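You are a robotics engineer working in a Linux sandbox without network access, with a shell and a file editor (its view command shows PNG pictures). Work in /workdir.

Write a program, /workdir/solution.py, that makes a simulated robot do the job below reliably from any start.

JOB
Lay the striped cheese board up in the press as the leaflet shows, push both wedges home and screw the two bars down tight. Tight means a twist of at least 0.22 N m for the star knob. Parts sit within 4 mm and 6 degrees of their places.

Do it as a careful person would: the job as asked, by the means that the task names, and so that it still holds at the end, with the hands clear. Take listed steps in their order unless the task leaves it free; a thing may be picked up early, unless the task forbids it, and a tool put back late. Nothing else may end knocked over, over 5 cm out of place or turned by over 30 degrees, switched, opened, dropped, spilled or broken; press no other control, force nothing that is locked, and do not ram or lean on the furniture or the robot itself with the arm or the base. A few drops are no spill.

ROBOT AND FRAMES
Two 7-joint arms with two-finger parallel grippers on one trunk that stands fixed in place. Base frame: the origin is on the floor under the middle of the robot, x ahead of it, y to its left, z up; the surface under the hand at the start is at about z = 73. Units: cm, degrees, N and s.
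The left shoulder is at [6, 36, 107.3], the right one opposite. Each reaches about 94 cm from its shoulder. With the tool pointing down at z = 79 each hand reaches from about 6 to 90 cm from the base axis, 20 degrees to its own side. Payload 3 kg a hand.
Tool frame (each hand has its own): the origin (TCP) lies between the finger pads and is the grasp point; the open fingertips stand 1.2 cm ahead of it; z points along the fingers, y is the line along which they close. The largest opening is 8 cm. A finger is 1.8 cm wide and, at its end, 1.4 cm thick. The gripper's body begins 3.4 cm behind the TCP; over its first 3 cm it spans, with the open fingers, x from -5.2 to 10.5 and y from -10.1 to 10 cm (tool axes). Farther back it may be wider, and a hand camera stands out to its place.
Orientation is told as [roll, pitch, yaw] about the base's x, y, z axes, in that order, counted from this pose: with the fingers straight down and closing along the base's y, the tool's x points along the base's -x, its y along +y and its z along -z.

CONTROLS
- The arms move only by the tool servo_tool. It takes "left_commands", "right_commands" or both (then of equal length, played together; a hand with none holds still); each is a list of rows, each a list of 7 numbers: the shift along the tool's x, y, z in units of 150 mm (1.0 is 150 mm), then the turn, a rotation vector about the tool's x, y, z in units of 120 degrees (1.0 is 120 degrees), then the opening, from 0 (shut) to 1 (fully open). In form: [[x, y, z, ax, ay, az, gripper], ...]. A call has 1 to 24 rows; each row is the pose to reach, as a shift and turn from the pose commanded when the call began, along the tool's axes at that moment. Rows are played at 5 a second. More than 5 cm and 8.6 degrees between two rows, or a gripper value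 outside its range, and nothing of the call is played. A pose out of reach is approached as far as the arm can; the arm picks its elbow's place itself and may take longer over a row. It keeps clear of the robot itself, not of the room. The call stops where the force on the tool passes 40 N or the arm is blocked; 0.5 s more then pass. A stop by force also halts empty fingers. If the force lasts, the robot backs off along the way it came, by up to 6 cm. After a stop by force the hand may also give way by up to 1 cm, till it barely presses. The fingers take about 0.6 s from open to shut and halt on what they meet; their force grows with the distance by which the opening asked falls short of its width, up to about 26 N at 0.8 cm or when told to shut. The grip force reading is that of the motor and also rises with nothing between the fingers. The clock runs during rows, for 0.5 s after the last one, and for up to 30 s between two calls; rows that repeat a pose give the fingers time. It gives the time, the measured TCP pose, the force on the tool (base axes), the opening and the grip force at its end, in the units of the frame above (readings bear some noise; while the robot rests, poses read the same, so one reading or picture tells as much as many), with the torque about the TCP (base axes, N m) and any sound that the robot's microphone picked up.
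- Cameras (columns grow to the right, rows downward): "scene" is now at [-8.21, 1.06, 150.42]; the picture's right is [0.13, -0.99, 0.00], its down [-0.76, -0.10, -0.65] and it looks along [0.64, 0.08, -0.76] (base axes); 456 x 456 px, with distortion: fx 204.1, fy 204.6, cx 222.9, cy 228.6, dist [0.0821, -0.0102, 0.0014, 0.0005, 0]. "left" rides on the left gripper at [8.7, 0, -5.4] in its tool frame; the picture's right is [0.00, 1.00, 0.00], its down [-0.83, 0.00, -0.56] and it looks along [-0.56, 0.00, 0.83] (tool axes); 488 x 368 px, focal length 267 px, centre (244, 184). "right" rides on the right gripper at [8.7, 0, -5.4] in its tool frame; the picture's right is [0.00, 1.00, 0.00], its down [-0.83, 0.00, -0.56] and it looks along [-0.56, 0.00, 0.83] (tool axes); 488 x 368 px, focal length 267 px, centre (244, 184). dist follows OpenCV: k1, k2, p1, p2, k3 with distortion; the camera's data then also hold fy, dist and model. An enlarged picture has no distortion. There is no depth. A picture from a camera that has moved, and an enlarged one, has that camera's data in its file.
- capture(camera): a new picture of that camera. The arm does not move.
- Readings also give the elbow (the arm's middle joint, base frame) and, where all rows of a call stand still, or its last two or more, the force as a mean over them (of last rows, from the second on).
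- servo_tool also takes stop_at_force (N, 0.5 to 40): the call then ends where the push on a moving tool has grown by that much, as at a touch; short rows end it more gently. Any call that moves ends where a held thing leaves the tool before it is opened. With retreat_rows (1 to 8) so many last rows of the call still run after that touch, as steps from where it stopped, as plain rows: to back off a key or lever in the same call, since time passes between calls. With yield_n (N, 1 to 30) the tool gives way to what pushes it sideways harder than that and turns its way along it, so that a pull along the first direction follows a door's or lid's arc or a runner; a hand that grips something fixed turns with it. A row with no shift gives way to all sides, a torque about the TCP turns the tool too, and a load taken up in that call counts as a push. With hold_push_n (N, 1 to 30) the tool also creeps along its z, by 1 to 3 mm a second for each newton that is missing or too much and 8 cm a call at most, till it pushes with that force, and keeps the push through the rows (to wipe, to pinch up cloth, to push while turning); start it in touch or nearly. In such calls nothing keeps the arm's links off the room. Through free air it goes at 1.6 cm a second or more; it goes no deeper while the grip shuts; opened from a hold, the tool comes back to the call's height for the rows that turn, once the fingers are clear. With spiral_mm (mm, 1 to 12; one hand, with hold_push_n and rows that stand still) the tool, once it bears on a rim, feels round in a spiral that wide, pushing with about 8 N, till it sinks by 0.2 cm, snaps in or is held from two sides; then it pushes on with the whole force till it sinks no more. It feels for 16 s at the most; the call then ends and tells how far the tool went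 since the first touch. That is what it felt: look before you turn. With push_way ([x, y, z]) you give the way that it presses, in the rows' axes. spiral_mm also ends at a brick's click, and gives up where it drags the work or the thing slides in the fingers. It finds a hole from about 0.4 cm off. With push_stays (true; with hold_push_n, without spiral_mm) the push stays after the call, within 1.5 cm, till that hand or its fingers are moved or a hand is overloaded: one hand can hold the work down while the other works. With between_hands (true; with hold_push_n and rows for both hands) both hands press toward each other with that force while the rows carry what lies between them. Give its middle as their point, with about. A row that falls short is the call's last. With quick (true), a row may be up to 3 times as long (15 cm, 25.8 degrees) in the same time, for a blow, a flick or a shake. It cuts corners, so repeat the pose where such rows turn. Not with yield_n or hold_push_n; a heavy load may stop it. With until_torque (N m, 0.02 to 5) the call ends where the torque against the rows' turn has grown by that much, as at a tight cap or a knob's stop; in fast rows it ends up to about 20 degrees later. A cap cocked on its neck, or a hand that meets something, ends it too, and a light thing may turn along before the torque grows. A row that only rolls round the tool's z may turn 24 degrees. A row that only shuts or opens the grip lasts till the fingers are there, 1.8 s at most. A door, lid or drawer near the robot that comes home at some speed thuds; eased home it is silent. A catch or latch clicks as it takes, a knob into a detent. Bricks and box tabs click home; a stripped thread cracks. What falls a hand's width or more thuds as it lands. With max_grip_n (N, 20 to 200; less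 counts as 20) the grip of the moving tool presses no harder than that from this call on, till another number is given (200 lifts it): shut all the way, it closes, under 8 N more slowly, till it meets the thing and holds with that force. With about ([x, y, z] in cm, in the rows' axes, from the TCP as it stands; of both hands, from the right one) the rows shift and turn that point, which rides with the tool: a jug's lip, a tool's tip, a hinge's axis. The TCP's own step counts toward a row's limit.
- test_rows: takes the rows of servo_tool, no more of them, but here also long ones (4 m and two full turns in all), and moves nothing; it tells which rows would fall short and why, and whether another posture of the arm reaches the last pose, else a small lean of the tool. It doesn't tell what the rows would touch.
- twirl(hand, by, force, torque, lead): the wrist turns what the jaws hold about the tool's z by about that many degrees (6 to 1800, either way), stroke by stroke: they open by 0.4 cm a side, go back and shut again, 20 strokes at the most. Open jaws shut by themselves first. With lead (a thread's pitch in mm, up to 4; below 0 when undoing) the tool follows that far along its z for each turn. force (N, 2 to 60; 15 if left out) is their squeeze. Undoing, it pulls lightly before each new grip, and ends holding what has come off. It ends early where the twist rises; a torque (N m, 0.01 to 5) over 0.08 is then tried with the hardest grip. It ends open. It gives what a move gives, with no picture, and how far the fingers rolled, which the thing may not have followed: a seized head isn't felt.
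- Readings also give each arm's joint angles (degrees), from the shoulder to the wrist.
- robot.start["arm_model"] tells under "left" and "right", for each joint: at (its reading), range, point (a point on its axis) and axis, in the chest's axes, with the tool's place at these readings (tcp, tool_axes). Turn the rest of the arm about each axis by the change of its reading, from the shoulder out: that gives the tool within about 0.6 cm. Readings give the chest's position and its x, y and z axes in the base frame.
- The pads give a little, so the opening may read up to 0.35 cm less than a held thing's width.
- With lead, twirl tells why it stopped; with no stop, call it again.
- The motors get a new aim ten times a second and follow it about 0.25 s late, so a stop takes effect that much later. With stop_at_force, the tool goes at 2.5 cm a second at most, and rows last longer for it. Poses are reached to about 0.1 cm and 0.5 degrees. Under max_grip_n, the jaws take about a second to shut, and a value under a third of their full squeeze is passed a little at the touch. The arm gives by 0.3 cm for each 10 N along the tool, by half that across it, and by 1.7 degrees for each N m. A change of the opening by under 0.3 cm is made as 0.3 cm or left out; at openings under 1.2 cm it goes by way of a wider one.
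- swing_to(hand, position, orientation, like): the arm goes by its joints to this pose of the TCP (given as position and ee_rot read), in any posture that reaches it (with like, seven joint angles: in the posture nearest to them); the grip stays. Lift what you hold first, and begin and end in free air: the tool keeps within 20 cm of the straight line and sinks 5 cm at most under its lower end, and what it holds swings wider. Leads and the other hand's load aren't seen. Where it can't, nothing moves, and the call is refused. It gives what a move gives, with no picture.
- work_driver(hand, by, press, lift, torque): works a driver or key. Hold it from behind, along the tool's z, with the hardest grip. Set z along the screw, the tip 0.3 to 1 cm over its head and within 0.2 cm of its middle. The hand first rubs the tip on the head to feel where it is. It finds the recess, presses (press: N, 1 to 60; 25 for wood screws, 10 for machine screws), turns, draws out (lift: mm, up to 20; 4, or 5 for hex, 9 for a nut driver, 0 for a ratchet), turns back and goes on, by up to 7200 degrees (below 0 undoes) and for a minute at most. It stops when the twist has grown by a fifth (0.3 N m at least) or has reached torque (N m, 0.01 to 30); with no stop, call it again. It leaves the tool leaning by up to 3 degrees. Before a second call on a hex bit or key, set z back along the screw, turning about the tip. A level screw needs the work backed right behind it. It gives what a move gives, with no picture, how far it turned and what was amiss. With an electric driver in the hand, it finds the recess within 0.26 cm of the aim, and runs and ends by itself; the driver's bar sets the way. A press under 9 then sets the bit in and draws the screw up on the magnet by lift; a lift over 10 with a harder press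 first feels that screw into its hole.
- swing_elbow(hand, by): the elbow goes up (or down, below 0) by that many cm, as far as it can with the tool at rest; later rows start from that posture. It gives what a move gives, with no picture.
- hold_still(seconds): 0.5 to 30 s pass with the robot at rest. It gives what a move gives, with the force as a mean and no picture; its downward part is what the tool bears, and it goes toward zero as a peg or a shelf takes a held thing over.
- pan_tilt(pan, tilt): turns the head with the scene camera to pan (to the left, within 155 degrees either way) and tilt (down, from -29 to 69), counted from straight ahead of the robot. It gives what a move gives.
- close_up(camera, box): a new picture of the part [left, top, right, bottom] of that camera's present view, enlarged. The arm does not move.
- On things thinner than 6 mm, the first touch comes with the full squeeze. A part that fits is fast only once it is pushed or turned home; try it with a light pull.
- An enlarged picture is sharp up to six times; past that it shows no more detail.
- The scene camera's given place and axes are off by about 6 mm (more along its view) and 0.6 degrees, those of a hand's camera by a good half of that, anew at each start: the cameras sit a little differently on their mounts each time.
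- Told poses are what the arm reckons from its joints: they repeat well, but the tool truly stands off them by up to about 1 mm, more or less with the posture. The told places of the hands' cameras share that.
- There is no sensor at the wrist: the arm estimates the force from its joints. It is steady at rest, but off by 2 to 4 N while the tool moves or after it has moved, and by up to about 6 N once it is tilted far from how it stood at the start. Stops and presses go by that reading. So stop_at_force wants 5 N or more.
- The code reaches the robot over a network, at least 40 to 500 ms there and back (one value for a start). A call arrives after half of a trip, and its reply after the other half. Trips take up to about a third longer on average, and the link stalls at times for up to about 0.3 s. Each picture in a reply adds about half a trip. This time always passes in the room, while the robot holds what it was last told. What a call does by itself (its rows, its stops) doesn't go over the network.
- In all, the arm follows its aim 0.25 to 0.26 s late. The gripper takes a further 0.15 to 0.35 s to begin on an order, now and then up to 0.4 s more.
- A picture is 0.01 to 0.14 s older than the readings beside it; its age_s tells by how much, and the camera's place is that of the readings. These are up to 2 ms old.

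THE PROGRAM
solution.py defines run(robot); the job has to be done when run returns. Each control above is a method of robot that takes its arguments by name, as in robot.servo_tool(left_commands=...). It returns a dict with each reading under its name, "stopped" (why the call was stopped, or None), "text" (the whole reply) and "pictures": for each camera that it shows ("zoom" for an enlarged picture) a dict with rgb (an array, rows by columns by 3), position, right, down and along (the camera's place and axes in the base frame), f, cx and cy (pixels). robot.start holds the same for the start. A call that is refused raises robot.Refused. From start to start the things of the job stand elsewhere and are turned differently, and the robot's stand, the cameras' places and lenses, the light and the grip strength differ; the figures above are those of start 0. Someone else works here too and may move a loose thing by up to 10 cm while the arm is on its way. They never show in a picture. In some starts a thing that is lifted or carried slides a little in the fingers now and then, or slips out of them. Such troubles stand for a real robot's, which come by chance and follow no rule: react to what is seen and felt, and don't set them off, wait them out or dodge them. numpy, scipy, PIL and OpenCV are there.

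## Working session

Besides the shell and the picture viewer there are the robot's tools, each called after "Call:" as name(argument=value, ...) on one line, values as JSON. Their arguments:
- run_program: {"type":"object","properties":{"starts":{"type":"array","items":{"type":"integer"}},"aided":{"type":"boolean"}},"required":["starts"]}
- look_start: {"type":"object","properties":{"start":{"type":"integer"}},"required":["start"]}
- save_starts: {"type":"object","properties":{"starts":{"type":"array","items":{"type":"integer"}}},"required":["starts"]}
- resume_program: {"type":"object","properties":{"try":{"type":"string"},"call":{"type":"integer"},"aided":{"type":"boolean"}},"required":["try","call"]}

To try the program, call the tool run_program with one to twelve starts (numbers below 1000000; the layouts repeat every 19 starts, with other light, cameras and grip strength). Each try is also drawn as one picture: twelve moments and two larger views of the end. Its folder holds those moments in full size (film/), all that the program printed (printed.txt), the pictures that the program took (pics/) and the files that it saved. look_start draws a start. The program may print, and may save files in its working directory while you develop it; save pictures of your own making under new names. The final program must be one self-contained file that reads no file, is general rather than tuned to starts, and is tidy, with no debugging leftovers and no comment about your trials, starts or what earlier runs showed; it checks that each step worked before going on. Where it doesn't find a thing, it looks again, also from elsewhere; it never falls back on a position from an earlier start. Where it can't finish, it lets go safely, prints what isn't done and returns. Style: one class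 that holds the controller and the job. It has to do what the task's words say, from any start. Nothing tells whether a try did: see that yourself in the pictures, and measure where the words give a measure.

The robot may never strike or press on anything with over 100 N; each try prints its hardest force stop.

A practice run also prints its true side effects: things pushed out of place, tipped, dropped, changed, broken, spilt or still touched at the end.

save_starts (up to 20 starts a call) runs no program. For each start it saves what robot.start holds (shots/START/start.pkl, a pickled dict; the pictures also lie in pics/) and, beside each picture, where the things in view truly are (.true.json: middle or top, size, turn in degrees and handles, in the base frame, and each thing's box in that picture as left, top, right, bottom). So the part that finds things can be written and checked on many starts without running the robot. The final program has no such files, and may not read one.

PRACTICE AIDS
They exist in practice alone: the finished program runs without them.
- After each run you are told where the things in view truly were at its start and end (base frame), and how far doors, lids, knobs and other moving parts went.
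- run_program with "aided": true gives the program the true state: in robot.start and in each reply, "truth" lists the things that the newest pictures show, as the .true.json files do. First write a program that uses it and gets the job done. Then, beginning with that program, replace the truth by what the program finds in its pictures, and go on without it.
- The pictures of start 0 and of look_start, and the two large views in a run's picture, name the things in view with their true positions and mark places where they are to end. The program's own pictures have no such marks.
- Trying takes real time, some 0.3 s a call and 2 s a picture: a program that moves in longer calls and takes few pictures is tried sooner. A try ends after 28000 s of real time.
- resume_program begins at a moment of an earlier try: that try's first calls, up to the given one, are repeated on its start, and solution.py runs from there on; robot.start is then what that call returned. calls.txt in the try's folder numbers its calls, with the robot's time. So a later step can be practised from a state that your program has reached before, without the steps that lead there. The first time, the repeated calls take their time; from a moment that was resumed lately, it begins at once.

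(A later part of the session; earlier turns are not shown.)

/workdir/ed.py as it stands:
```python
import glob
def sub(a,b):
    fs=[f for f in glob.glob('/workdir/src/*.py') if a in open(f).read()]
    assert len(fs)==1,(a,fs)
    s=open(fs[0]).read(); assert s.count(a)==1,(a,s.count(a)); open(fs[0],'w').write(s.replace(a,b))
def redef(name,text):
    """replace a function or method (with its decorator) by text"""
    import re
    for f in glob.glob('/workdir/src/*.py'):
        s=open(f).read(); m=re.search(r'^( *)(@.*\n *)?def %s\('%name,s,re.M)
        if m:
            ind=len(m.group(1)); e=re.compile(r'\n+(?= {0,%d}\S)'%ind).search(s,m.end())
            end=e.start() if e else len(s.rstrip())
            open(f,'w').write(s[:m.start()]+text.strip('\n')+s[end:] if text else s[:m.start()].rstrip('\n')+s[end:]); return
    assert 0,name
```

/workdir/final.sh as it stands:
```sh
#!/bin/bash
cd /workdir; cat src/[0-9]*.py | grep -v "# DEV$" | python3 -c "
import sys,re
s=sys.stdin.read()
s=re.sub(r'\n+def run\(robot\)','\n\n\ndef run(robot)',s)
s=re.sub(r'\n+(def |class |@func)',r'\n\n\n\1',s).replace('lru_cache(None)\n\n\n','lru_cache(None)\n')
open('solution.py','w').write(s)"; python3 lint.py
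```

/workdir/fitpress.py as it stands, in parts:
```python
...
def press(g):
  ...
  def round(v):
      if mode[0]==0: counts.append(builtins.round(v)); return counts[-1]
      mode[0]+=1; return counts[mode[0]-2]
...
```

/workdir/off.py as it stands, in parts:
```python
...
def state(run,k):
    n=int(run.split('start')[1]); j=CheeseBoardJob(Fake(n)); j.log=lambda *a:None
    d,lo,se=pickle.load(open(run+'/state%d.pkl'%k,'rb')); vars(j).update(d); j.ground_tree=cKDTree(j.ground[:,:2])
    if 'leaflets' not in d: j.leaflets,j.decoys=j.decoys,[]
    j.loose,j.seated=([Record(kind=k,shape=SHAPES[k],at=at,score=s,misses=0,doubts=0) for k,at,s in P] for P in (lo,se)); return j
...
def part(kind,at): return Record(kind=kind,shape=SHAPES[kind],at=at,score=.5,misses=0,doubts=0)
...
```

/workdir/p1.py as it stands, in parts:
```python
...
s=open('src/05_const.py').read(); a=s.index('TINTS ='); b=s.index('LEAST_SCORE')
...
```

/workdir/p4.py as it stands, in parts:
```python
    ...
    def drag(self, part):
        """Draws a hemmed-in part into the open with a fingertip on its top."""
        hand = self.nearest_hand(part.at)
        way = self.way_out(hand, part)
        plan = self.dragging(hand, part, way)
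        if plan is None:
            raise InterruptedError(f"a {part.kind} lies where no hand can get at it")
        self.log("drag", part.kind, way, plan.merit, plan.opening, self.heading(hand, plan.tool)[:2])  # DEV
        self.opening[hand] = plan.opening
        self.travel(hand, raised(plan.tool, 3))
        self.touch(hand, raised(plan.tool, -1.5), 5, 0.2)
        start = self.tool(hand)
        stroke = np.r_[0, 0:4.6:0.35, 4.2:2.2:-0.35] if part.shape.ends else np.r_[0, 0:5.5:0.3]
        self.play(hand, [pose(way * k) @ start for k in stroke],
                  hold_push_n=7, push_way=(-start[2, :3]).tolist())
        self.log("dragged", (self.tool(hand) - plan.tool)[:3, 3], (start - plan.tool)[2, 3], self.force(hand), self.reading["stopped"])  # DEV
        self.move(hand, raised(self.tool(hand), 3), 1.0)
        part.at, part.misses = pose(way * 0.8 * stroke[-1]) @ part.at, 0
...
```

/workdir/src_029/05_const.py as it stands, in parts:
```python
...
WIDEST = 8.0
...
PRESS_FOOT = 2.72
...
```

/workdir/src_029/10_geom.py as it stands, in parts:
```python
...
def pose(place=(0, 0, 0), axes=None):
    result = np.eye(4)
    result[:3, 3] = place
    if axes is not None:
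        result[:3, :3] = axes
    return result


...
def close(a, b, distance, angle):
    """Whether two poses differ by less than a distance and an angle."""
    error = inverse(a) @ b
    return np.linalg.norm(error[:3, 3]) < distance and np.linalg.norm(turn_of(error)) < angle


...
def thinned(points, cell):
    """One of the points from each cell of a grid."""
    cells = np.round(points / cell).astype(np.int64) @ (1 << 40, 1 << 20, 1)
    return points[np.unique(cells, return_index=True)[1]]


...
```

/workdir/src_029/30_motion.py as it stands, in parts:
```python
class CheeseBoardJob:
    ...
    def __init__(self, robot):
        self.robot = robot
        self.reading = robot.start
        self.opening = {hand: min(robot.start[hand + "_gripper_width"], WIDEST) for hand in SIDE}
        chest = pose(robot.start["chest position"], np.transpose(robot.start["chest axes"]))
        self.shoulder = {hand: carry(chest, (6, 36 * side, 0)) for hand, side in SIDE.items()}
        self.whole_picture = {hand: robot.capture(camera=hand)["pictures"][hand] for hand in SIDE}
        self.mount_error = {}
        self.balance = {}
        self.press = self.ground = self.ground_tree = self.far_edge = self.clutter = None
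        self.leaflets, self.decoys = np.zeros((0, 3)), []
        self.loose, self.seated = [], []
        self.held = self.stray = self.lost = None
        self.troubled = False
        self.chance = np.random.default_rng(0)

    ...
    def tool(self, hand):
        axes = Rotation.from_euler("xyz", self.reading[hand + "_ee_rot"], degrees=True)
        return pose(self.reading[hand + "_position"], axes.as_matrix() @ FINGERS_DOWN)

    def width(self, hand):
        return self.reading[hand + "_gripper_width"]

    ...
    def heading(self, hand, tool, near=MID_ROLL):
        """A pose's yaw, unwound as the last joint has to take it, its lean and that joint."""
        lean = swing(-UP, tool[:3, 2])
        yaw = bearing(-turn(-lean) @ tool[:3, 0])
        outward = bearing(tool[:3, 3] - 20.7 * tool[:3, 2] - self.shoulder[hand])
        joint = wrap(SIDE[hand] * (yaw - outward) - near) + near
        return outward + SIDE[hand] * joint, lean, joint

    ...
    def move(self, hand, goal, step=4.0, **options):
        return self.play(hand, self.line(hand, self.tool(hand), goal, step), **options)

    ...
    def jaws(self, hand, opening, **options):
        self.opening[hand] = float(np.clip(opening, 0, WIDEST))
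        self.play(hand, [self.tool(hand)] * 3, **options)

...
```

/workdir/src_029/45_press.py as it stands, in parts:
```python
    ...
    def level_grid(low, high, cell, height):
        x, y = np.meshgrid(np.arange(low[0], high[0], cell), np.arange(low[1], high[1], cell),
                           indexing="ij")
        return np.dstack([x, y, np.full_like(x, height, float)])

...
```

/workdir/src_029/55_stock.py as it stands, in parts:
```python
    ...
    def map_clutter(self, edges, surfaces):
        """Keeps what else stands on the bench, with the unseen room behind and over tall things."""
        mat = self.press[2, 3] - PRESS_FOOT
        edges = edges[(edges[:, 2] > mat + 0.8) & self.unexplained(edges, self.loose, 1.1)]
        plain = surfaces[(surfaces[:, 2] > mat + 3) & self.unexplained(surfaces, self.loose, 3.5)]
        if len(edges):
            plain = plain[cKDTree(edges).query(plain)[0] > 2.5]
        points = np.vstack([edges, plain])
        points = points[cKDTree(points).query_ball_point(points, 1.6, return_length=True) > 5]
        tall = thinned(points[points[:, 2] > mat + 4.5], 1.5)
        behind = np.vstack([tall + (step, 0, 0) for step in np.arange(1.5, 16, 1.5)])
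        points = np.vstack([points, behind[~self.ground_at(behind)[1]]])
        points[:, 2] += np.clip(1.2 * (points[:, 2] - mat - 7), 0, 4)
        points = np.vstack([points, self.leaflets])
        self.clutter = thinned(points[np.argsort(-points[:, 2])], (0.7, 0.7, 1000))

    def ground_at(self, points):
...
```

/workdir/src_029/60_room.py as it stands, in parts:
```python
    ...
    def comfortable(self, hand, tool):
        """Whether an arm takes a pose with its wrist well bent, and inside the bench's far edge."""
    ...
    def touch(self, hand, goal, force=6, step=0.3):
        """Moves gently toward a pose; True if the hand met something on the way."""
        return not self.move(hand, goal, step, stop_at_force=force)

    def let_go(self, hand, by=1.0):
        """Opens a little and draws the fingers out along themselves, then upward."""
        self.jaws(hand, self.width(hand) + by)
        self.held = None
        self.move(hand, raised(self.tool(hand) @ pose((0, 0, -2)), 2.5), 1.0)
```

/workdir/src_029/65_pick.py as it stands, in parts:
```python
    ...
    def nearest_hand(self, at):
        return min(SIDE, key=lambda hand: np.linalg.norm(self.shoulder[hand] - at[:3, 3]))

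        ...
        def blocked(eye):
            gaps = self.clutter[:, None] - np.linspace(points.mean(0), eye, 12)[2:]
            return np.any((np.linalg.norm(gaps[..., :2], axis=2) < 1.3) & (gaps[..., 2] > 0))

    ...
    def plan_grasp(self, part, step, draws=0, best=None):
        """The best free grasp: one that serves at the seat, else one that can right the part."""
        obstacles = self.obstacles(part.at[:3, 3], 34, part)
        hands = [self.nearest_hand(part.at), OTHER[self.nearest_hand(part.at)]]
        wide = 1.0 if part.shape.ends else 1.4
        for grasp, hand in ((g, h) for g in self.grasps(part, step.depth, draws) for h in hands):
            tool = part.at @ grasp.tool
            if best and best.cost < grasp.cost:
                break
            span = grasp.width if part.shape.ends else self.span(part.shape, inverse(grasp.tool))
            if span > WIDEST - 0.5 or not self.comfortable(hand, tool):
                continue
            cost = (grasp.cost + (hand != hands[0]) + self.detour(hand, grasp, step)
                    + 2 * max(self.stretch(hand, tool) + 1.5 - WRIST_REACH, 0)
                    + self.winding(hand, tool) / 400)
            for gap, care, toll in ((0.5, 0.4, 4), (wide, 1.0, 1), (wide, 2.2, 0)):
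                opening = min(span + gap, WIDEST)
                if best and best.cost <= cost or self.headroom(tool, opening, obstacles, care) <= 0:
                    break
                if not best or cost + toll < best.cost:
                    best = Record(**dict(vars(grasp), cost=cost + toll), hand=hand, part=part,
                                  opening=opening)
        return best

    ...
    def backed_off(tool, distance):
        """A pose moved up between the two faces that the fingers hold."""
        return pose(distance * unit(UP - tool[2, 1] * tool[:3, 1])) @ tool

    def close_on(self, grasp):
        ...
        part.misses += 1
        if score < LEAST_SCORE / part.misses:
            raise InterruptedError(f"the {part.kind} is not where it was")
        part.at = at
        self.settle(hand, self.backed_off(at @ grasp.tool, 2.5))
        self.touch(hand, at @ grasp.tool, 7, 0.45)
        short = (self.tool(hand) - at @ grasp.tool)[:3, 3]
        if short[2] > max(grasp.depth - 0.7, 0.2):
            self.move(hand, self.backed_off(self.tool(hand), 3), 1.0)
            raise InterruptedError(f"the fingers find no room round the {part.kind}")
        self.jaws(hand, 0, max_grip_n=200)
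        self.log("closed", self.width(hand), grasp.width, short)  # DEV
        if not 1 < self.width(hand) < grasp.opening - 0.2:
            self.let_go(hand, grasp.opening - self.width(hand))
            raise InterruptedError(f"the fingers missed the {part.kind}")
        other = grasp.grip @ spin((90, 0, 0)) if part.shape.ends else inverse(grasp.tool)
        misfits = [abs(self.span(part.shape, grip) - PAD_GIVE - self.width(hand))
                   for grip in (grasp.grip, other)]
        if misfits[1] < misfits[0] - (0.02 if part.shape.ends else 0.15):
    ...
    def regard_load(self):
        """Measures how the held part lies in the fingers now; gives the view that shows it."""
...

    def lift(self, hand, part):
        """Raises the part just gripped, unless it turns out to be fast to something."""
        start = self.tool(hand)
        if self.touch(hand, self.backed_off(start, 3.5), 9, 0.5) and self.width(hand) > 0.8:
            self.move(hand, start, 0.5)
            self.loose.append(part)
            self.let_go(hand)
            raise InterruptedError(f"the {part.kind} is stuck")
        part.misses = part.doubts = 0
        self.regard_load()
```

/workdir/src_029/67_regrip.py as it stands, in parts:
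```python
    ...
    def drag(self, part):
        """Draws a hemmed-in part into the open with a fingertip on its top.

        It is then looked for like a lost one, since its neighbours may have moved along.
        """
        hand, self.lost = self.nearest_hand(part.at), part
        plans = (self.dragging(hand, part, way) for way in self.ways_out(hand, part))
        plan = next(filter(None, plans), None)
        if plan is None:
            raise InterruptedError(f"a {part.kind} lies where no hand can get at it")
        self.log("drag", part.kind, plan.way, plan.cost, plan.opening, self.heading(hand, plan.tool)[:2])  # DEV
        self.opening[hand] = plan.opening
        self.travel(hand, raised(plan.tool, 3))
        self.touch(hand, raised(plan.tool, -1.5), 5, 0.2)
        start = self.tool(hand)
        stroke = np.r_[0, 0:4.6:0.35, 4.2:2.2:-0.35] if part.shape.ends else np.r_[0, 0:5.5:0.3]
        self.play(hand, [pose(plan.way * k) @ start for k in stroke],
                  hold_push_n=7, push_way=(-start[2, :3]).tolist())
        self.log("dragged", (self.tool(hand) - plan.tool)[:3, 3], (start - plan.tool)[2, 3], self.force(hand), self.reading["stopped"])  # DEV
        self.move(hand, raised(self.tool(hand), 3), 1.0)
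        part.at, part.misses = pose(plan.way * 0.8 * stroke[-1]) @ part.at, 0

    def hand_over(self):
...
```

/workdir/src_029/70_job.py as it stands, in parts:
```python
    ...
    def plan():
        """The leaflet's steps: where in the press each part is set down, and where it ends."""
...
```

```bash
cd /workdir && cat > p.py <<'E'
from ed import *
sub('''        points = np.vstack([points, self.leaflets])
        self.clutter = thinned(points[np.argsort(-points[:, 2])], (0.7, 0.7, 1000))
''','''        points = np.vstack([points, self.leaflets, self.beside_bench(tall)])
        self.clutter = thinned(points[np.argsort(-points[:, 2])], (0.7, 0.7, 1000))

    def beside_bench(self, tall):
        """The top of a box round what stands past the bench's end, where only patches are seen."""
        end = np.percentile(self.ground[self.ground[:, 0] < self.press[0, 3], 1], 99.5)
        points = tall[(tall[:, 0] > self.press[0, 3]) & (tall[:, 1] > end + 1.5)]
        if len(points) < 5:
            return points
        return self.level_grid(points.min(0), points.max(0) + (10, 0, 0), 1.2,
                               np.percentile(points[:, 2], 80)).reshape(-1, 3)
''')
sub('''        self.loose, self.seated = [], []
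''','''        self.loose, self.seated, self.blocked = [], [], []
''')
sub('''            if span > WIDEST - 0.5 or not self.comfortable(hand, tool):
                continue
''','''            if (span > WIDEST - 0.5 or not self.comfortable(hand, tool)
                    or any(close(tool, tried, 1.2, 12) for tried in self.blocked)):
                continue
''')
sub('''            self.move(hand, self.backed_off(self.tool(hand), 3), 1.0)
            raise InterruptedError(f"the fingers find no room round the {part.kind}")
''','''            self.move(hand, self.backed_off(self.tool(hand), 3), 0.6)
            self.blocked.append(at @ grasp.tool)
            part.misses += 0.5
            raise InterruptedError(f"the fingers find no room round the {part.kind}")
''')
redef('lift','''
    def lift(self, hand, part):
        """Raises the part just gripped, unless it turns out to be fast to something."""
        start = self.tool(hand)
        if self.touch(hand, self.backed_off(start, 3.5), 9, 0.5):
            self.jaws(hand, 0)
            if self.width(hand) > 0.8:
                self.touch(hand, start, 20, 0.25)
                self.loose.append(part)
                self.let_go(hand)
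                raise InterruptedError(f"the {part.kind} is stuck")
        part.misses, part.doubts, self.blocked = 0, 0, []
        self.regard_load()
''')
sub('''        hand, self.lost = self.nearest_hand(part.at), part
''','''        hand = self.nearest_hand(part.at)
        self.lost, part.misses, self.blocked = part, 0, []
''')
sub('''        part.at, part.misses = pose(plan.way * 0.8 * stroke[-1]) @ part.at, 0
''','''        part.at = pose(plan.way * 0.8 * stroke[-1]) @ part.at
''')
E
python3 p.py && cat > t63.py <<'E'
from off import *
for run in sys.argv[1:]:
    for k in (0,15):
        if not os.path.exists(run+'/state%d.pkl'%k): continue
        j=state(run,k); steps=j.plan(); C=j.clutter; mat=j.press[2,3]-PRESS_FOOT
        tall=thinned(C[(C[:,2]>mat+4.5)&(C[:,0]<100)],1.5); lid=j.beside_bench(tall); out=[]
        for p in j.loose:
            if p.at[1,3]-j.press[1,3]>33 and (p.kind=='knob')==(k==15):
                step=[s for s in steps if s.kind==p.kind][0]; res=[]
                for c in (C,np.vstack([C,lid])):
                    j.clutter=c; g=j.plan_grasp(p,step)
                    res.append('none' if g is None else '%.1f y%.0f l%.0f'%(g.cost,j.heading(g.hand,p.at@g.tool)[0],np.linalg.norm(j.heading(g.hand,p.at@g.tool)[1])))
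                if res[0]!=res[1] or res[0]=='none': out.append('%s %s %s'%(p.kind,(p.at[:2,3]-(0,j.press[1,3])).round(1),res))
        if out or k==0: print(run[5:],k,(lid.min(0)-(0,j.press[1,3],0)).round(1),*out)
E
cat par.sh; ./par.sh t63.py runs/02[489]_*
```

```text
#!/bin/bash
# par.sh script runs... : two at a time
s=$1; shift; printf '%s\n' "$@" | xargs -P2 -I{} sh -c "python3 $s {} > {}/out.txt 2>&1"; for r in "$@"; do cat $r/out.txt; done
024_start0 0 [86.4 48.8 80.4]
024_start1 0 [87.  48.5 80.3]
024_start15 0 [86.9 48.5 80.4]
024_start3 0 [87.1 48.7 80.3]
024_start3 15 [87.1 48.8 80.3] knob [93.8 39.1] ['21.5 y-158 l35', '22.0 y-158 l44']
024_start4 0 [85.8 48.6 79.9]
024_start4 15 [85.8 48.6 79.9] knob [84.6 37.5] ['1.1 y-110 l0', '1.3 y70 l0'] knob [91.3 42.6] ['18.1 y-150 l35', '21.1 y-135 l35']
024_start5 0 [86.5 48.8 80.4]
024_start7 0 [86.4 48.8 80.4]
024_start7 15 [86.4 48.8 80.4] knob [92.6 41. ] ['20.1 y-145 l35', '22.9 y-145 l52']
024_start8 0 [86.5 48.6 80.3]
024_start8 15 [86.5 48.6 80.3] knob [91.2 37.7] ['17.4 y4 l24', '18.7 y19 l24']
028_start11 0 [87.6 48.9 79.9]
028_start13 0 [67.5 49.  80.5] orange [68.4 36.1] ['0.2 y-1 l0', '1.2 y-1 l0'] cream [68.4 40.6] ['0.1 y-1 l0', '1.6 y-1 l0']
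028_start16 0 [87.2 49.  80.7]
028_start16 15 [87.2 48.9 80.7] knob [89.4 38.5] ['13.7 y0 l24', '17.4 y-165 l35']
028_start17 0 [86.1 48.8 80.3]
028_start18 0 [86.8 48.8 79.8]
028_start5 0 [86.3 49.  79.7]
028_start5 15 [86.3 49.  79.7] knob [91.5 41.4] ['17.4 y-172 l35', '18.5 y-142 l35']
028_start6 0 [86.7 48.3 80.4]
028_start6 15 [86.7 48.4 80.4] knob [84.8 43.8] ['4.0 y54 l0', '5.0 y54 l0']
028_start9 0 [86.8 48.3 80.3]
029_start13 0 [66.6 48.8 80.5] orange [68.5 36.1] ['0.2 y-1 l0', '1.2 y-1 l0'] cream [68.4 40.6] ['0.2 y-1 l0', '1.7 y-1 l0']
029_start13 15 [66.6 48.8 80.5] knob [88.2 43.3] ['13.8 y33 l24', '19.6 y-117 l35']
029_start29 0 [87.  48.8 80.3]
029_start31 0 [87.  49.1 80.4]
029_start31 15 [87.  49.1 80.4] knob [91.8 39.9] ['16.5 y-172 l44', '22.6 y-142 l44']
029_start38 0 [86.9 48.6 80.3]
029_start40 0 [86.8 48.7 80.4]
029_start51 0 [87.5 48.7 80.4]
029_start52 0 [87.1 49.  79.9]
029_start53 0 [86.8 48.8 80.4]
```

```bash
cd /workdir; ./final.sh; wc solution.py; sed -n 66,400p solution.py
```

```text
ARGS 1970 patience
ARGS 2057 patience
ARGS 2081 patience
unused ['__init__']
long []
  2100  12796 108800 solution.py
CLEAR_SCORE = 0.7
MOUNT_STIFFNESS = (500, 500, 200, 500, 500, 500)


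def unit(v):
    return v / np.maximum(np.linalg.norm(v, axis=-1, keepdims=True), 1e-9)


def turn(vector):
    """Rotation matrix of a rotation vector in degrees."""
    return cv2.Rodrigues(np.radians(np.asarray(vector, float)))[0]


def turn_of(matrix):
    """Rotation vector, in degrees, of a rotation matrix or pose."""
    return Rotation.from_matrix(matrix[:3, :3]).as_rotvec(degrees=True)


def pose(place=(0, 0, 0), axes=None):
    result = np.eye(4)
    result[:3, 3] = place
    if axes is not None:
        result[:3, :3] = axes
    return result


def spin(vector):
    return pose(axes=turn(vector))


def inverse(frame):
    return pose(-frame[:3, :3].T @ frame[:3, 3], frame[:3, :3].T)


def carry(frame, points):
    """Points given in a frame, told in that frame's parent."""
    return np.asarray(points, float) @ frame[:3, :3].T + frame[:3, 3]


def raised(frame, height):
    return pose(UP * height) @ frame


def arccos(cosine):
    return np.degrees(np.arccos(np.clip(cosine, -1, 1)))


def angle_between(a, b):
    return arccos(unit(a) @ unit(b))


def swing(a, b):
    """The shortest rotation vector that takes one direction to another."""
    return unit(np.cross(a, b)) * angle_between(a, b)


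def turned(at, vector):
    """A pose turned on the spot by a rotation vector in its parent's axes."""
    return pose(at[:3, 3], turn(vector) @ at[:3, :3])


def close(a, b, distance, angle):
    """Whether two poses differ by less than a distance and an angle."""
    error = inverse(a) @ b
    return np.linalg.norm(error[:3, 3]) < distance and np.linalg.norm(turn_of(error)) < angle


def bearing(v):
    return np.degrees(np.arctan2(v[1], v[0]))


def wrap(angle, period=360):
    return (angle + period / 2) % period - period / 2


def corners(low, high):
    return np.array(list(itertools.product(*zip(low, high))), float)


def planes_of(points):
    """Faces (outward normal, offset) of the convex hull of some points."""
    return np.unique(ConvexHull(points).equations.round(5), axis=0)


def moved_planes(frame, planes):
    normals = planes[:, :3] @ frame[:3, :3].T
    return np.column_stack([normals, planes[:, 3] - normals @ frame[:3, 3]])


def circle(radius, count):
    angles = np.arange(count) * 2 * np.pi / count
    return np.column_stack([radius * np.cos(angles), radius * np.sin(angles)])


def edge_samples(a, b, one, other, spacing):
    """Along an edge: each sample's point, half its extent and the normals of the two faces."""
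    length = np.linalg.norm(b - a)
    count = int(max(round(length / spacing), min(4, round(length / 0.45)), 1))
    return [(a + (b - a) * (k + 0.5) / count, (b - a) / count / 2, one, other)
            for k in range(count)]


def polyhedron(points, spacing):
    """The convex shape with these corners."""
    planes, edges = planes_of(points), []
    touching = np.abs(points @ planes[:, :3].T + planes[:, 3]) < 1e-3
    for i, j in itertools.combinations(range(len(planes)), 2):
        ends = points[touching[:, i] & touching[:, j]]
        if len(ends) == 2:
            edges += edge_samples(*ends, planes[i, :3], planes[j, :3], spacing)
    return Record(edges=np.array(edges), solids=[planes], points=points)


def prism(outline, low, high, axes=(0, 1, 2), spacing=1.0):
    """An anticlockwise outline drawn out from low to high along the last of the axes."""
    ends = [np.column_stack([outline, np.full(len(outline), z)]) for z in (low, high)]
    sides = unit(np.cross(np.roll(ends[0], -1, 0) - ends[0], UP))
    edges = []
    for i, side in enumerate(sides):
        j = (i + 1) % len(sides)
        for a, b, other in ((ends[0][i], ends[0][j], -UP), (ends[1][i], ends[1][j], UP),
                            (ends[0][i], ends[1][i], sides[i - 1])):
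            edges += edge_samples(a, b, side, other, spacing)
    order = np.argsort(axes)
    points = np.vstack(ends)[:, order]
    return Record(edges=np.array(edges)[..., order], solids=[planes_of(points)], points=points)


def block(low, high, spacing=1.0):
    outline = [(low[0], low[1]), (high[0], low[1]), (high[0], high[1]), (low[0], high[1])]
    return prism(outline, low[2], high[2], spacing=spacing)


def joined(shapes):
    return Record(edges=np.vstack([s.edges for s in shapes]),
                  solids=[solid for s in shapes for solid in s.solids],
                  points=np.vstack([s.points for s in shapes]))


def hidden_by(planes, eye, points):
    """Which of the points a convex solid hides from the eye."""
    at_eye = planes[:, :3] @ eye + planes[:, 3] + 0.03
    slope = points @ planes[:, :3].T + planes[:, 3] + 0.03 - at_eye
    slope[np.abs(slope) < 1e-9] = 1e-9
    crossing = -at_eye / slope
    enter = np.where(slope < 0, crossing, 0).max(1)
    leave = np.where(slope > 0, crossing, 1).min(1)
    return np.maximum(enter, 0) < np.minimum(leave, 1)


def project(view, points, camera=None):
    camera = view.camera if camera is None else camera
    local = (points - camera[:3, 3]) @ camera[:3, :3]
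    return local[..., :2] / np.maximum(local[..., 2:], 0.05) * view.focal + view.centre


def pixels_per_cm(view, at):
    return view.focal / np.linalg.norm(view.camera[:3, 3] - at[:3, 3])


def rays(view, pixels):
    flat = (np.asarray(pixels, float) - view.centre) / view.focal
    return unit(np.concatenate([flat, np.ones_like(flat[..., :1])], -1) @ view.camera[:3, :3].T)


def on_level(view, pixels, height):
    ways, eye = rays(view, pixels), view.camera[:3, 3]
    return eye + ways * (height - eye[2]) / np.minimum(ways[..., 2:], -0.05)


def sample(image, pixels):
    """Values of an image at an array of pixels of any shape."""
    grid = np.asarray(pixels, np.float32)
    grid = grid.reshape(len(grid), -1, 2)
    values = cv2.remap(image, grid, None, cv2.INTER_LINEAR, borderMode=cv2.BORDER_REPLICATE)
    return values.reshape(pixels.shape[:-1] + image.shape[2:])


def mask_out(view, pixels):
    cv2.fillConvexPoly(view.free, cv2.convexHull(pixels.astype(np.int32)), 0)


def thinned(points, cell):
    """One of the points from each cell of a grid."""
    cells = np.round(points / cell).astype(np.int64) @ (1 << 40, 1 << 20, 1)
    return points[np.unique(cells, return_index=True)[1]]


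def off_lines(points, lines):
    """Distance of each point from each line, given by its two ends."""
    ways, offsets = lines[:, 1] - lines[:, 0], points[:, None] - lines[:, 0]
    shares = np.clip(np.sum(offsets * ways, 2) / np.sum(ways * ways, 1), 0, 1)
    return np.linalg.norm(offsets - shares[..., None] * ways, axis=2)


def room_below(planes, points, margins):
    """How far a convex solid, widened sideways by the margins, can sink onto the points."""
    slope = np.where(np.abs(planes[:, 2]) < 1e-6, 1e-6, planes[:, 2])
    widening = margins[:, None] * np.linalg.norm(planes[:, :2], axis=1)
    crossing = (widening - points @ planes[:, :3].T - planes[:, 3]) / slope
    enter, leave = crossing[:, slope < 0].max(1), crossing[:, slope > 0].min(1)
    return enter[enter < leave].min(initial=np.inf)


def levelled(at, within):
    """A pose with its z axis made plumb, if it is within so many degrees of that."""
    axis = at[:3, 2] * np.sign(at[2, 2])
    return turned(at, swing(axis, UP)) if angle_between(axis, UP) < within else at


def agreed(clouds, cell, votes):
    """The points, one to a cell, that so many of the clouds have in common."""
    points = thinned(np.vstack(clouds), cell)
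    near = [np.isfinite(cKDTree(cloud).query(points, distance_upper_bound=0.3 + cell / 2)[0])
            for cloud in clouds]
    return points[np.sum(near, 0) >= votes]


def press_shape():
    """The press about the middle of its floor: strips lie along x, the pockets are at -y."""
    shapes = [prism([(-13.66, 0), (-10.76, 0), (-11.03, 1.95), (-13.66, 1.95)],
                    -12.45, 12.45, (1, 2, 0)),
              block((-12.45, FENCE, 0), (12.45, 13.64, 1.88)),
              block((11.14, -10.76, 0), (12.45, FENCE, 1.02)),
              block((-12.45, -10.76, 0), (-11.14, FENCE, 0.53))]
    shapes += [block((x - 0.22, -11.05, 0), (x + 0.22, -10, 1.85)) for x in (-5.4, -1.2, 1.2, 5.4)]
    shapes += [prism(circle(0.37, 12) + stud, 1.9, STUD_TOP - 0.1, spacing=0.4) for stud in STUDS]
    press = joined(shapes + [block((-12.45, -13.64, -2.2), (12.45, 13.64, 0))])
    floor = [(x, y, 0) for x in range(-10, 11) for y in range(-10, 11)]
    press.skin = np.vstack([press.edges[:, 0], press.points, floor])
    x, y, z = np.abs(press.edges[:, 0].T)
    press.edges = press.edges[(z > 0.05) | ((x < 12) & (y < 13))]
    return press


def part_shape(body, half, look_alikes, twins, stances, ups, offset, depth, ends=()):
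    """A loose part.

    In its look-alike poses it is hard to tell from itself, in its twin poses it serves as well.
    A stance is a frame in which it can be taken from above, across y. It lies still with any of
    its ups pointing up. The offset and depth tell how far from its middle and how far below its
    top the fingertips should take it.
    """
    edges = body.edges[:, 0]
    skin = thinned(np.vstack([body.points, edges, edges * (1, 0, 1), edges * (1, 1, 0)]), 0.5)
    return Record(**vars(body), skin=skin, hull=planes_of(corners(-np.array(half), half)),
                  half=np.array(half), look_alikes=look_alikes, twins=twins, stances=stances,
                  ups=np.array(ups), offset=offset, depth=depth, ends=ends)


def bore(radius, x, z):
    """Edge samples round the mouth of a hole in the upper or lower face of a part."""
    edges = prism(circle(radius, 10)[::-1] + (x, 0), -abs(z), abs(z)).edges
    return edges[np.isclose(edges[:, 0, 2], z)]


def beam_shape(size, offset, holes=()):
    """A strip or bar lies along x; the edges at its two ends tell it from other long things."""
    half = np.array(size) / 2
    beam = block(-half, half, 1.3)
    mouths = [bore(0.47, x, z) for x in holes for z in (-half[2], half[2])]
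    beam.edges = np.vstack([beam.edges] + mouths)
    crosswise = beam.edges[np.abs(beam.edges[:, 1, 0]) < 0.3]
    ends = [Record(solids=beam.solids, edges=crosswise[crosswise[:, 0, 0] * way > 0])
            for way in (-1, 1)]
    stances = [frame for frame in QUARTER_TURNS if frame[0, 0]]
    twins = [frame for frame in stances if frame[1, 1] or half[1] == half[2]]
    ups = [frame[:3, 2] for frame in stances]
    look_alikes = [pose(), spin((90, 0, 0))]
    return part_shape(beam, half, look_alikes, twins, stances, ups, offset, 1.7, ends)


def wedge_shape():
    """The wedge stands on its thin, chamfered end; its sloped face looks along +x."""
    layers = ((-1.55, 1.55, 1.8, 2.3), (-1.55, 0.9, 1.8, -2.0), (-1.35, 0.66, 1.6, -2.3))
    wedge = polyhedron(np.array([(x, y, z) for back, front, half, z in layers
                                 for x in (back, front) for y in (-half, half)]), 0.55)
    core = pose((-0.17, 0, 0), turn((0, 4.1, 0)))
    look_alikes = [core @ frame @ inverse(core) for frame in QUARTER_TURNS if frame[2, 2]]
    ups = [-face[:3] for face in wedge.solids[0] if np.abs(face[:3]).max() > 0.95]
    return part_shape(wedge, (1.55, 1.8, 2.3), look_alikes, [pose()], QUARTER_TURNS, ups, 0, 1.9)


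def knob_shape():
    """The knob stands on its hub, with a lobe along x."""
    star = circle(1, 36) * (1.8 + 0.185 * np.cos(np.arange(36) * np.pi / 3))[:, None]
    head = prism(star, 0.08, 0.98, spacing=2)
    head.solids = prism(circle(1.6, 12), 0.08, 0.98).solids
    head.edges = head.edges[np.abs(head.edges[:, 1, 2]) < 0.01]
    knob = joined([head, prism(circle(0.9, 12), -1.15, 0.08)])
    knob.edges = np.vstack([knob.edges, bore(0.39, 0, -1.15)])
    twins = [spin(UP * yaw) for yaw in range(0, 360, 60)]
    stances = [spin(UP * yaw) @ spin((0, pitch, 0)) for pitch in range(0, 360, 90)
               for yaw in range(0, 360, 30 if pitch % 180 else 60)]
    look_alikes = [pose(), pose(1.06 * UP, turn((180, 0, 0)))]
    ups = [UP, -UP] + [turn(UP * yaw) @ turn((roll, 0, 0)) @ UP
                       for roll in (51, 72, 93) for yaw in range(0, 360, 30)]
    return part_shape(knob, (1.9, 1.78, 1.15), look_alikes, twins, stances, ups, 0, 1.5)


def hand_pieces(opening):
    """Corners, in the tool's frame, of the convex pieces of a hand: four of fingers, then more."""
    def slabs(*layers):
        return np.vstack([corners((-x, low, z), (x, high, z)) for x, low, high, z in layers])

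    pad = opening / 2
    finger = [slabs((0.9, pad, pad + 1.4, FINGERTIP), (0.9, pad, pad + 1.4, -0.6)),
              slabs((1, pad + 0.6, pad + 1.4, -0.6), (1.1, pad + 0.6, pad + 2.55, -2.6),
                    (1.1, pad + 0.6, pad + 2.55, -3.4))]
    return finger + [piece * (1, -1, 1) for piece in finger] + [
        slabs((1.6, -9.2, 9.2, -3.4), (2.2, -10.2, 10.2, -4.6), (3, -10.4, 10.4, -10.5)),
        corners((-5.4, -2, -8.5), (-2, 2, -4.3)),
        np.array([(x, y, z) for y in (-2.2, 2.2) for x, z in (
            (3, -9), (7.4, -6), (9.7, -4.7), (11.4, -7.2), (11.4, -9), (3, -13))]),
        prism(circle(4.9, 8), -17, -10.5).points, prism(circle(8, 8), -31, -17).points]


@functools.lru_cache(None)
def hand_shape(opening):
    pieces = hand_pieces(opening)
    return Record(solids=[(piece, planes_of(piece)) for piece in pieces],
                  fingers=np.vstack(pieces[:4]), body=np.vstack(pieces[4:7]))


QUARTER_TURNS = [pose(axes=axes) for axes in Rotation.create_group("O").as_matrix().round()]
PRESS = press_shape()
WIDE, NARROW = beam_shape((22, 2.2, 2.2), 4.5), beam_shape((22, 1.4, 2.2), 4.5)
BAR = beam_shape((27.2, 2.6, 2.4), 6.2, holes=(-12.27, 12.27))
WEDGE, KNOB = wedge_shape(), knob_shape()
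SHAPES = {"brown": WIDE, "orange": WIDE, "cream": NARROW, "red": NARROW,
          "bar": BAR, "wedge": WEDGE, "knob": KNOB}


class CheeseBoardJob:
    """Controls both arms and does the job."""
```

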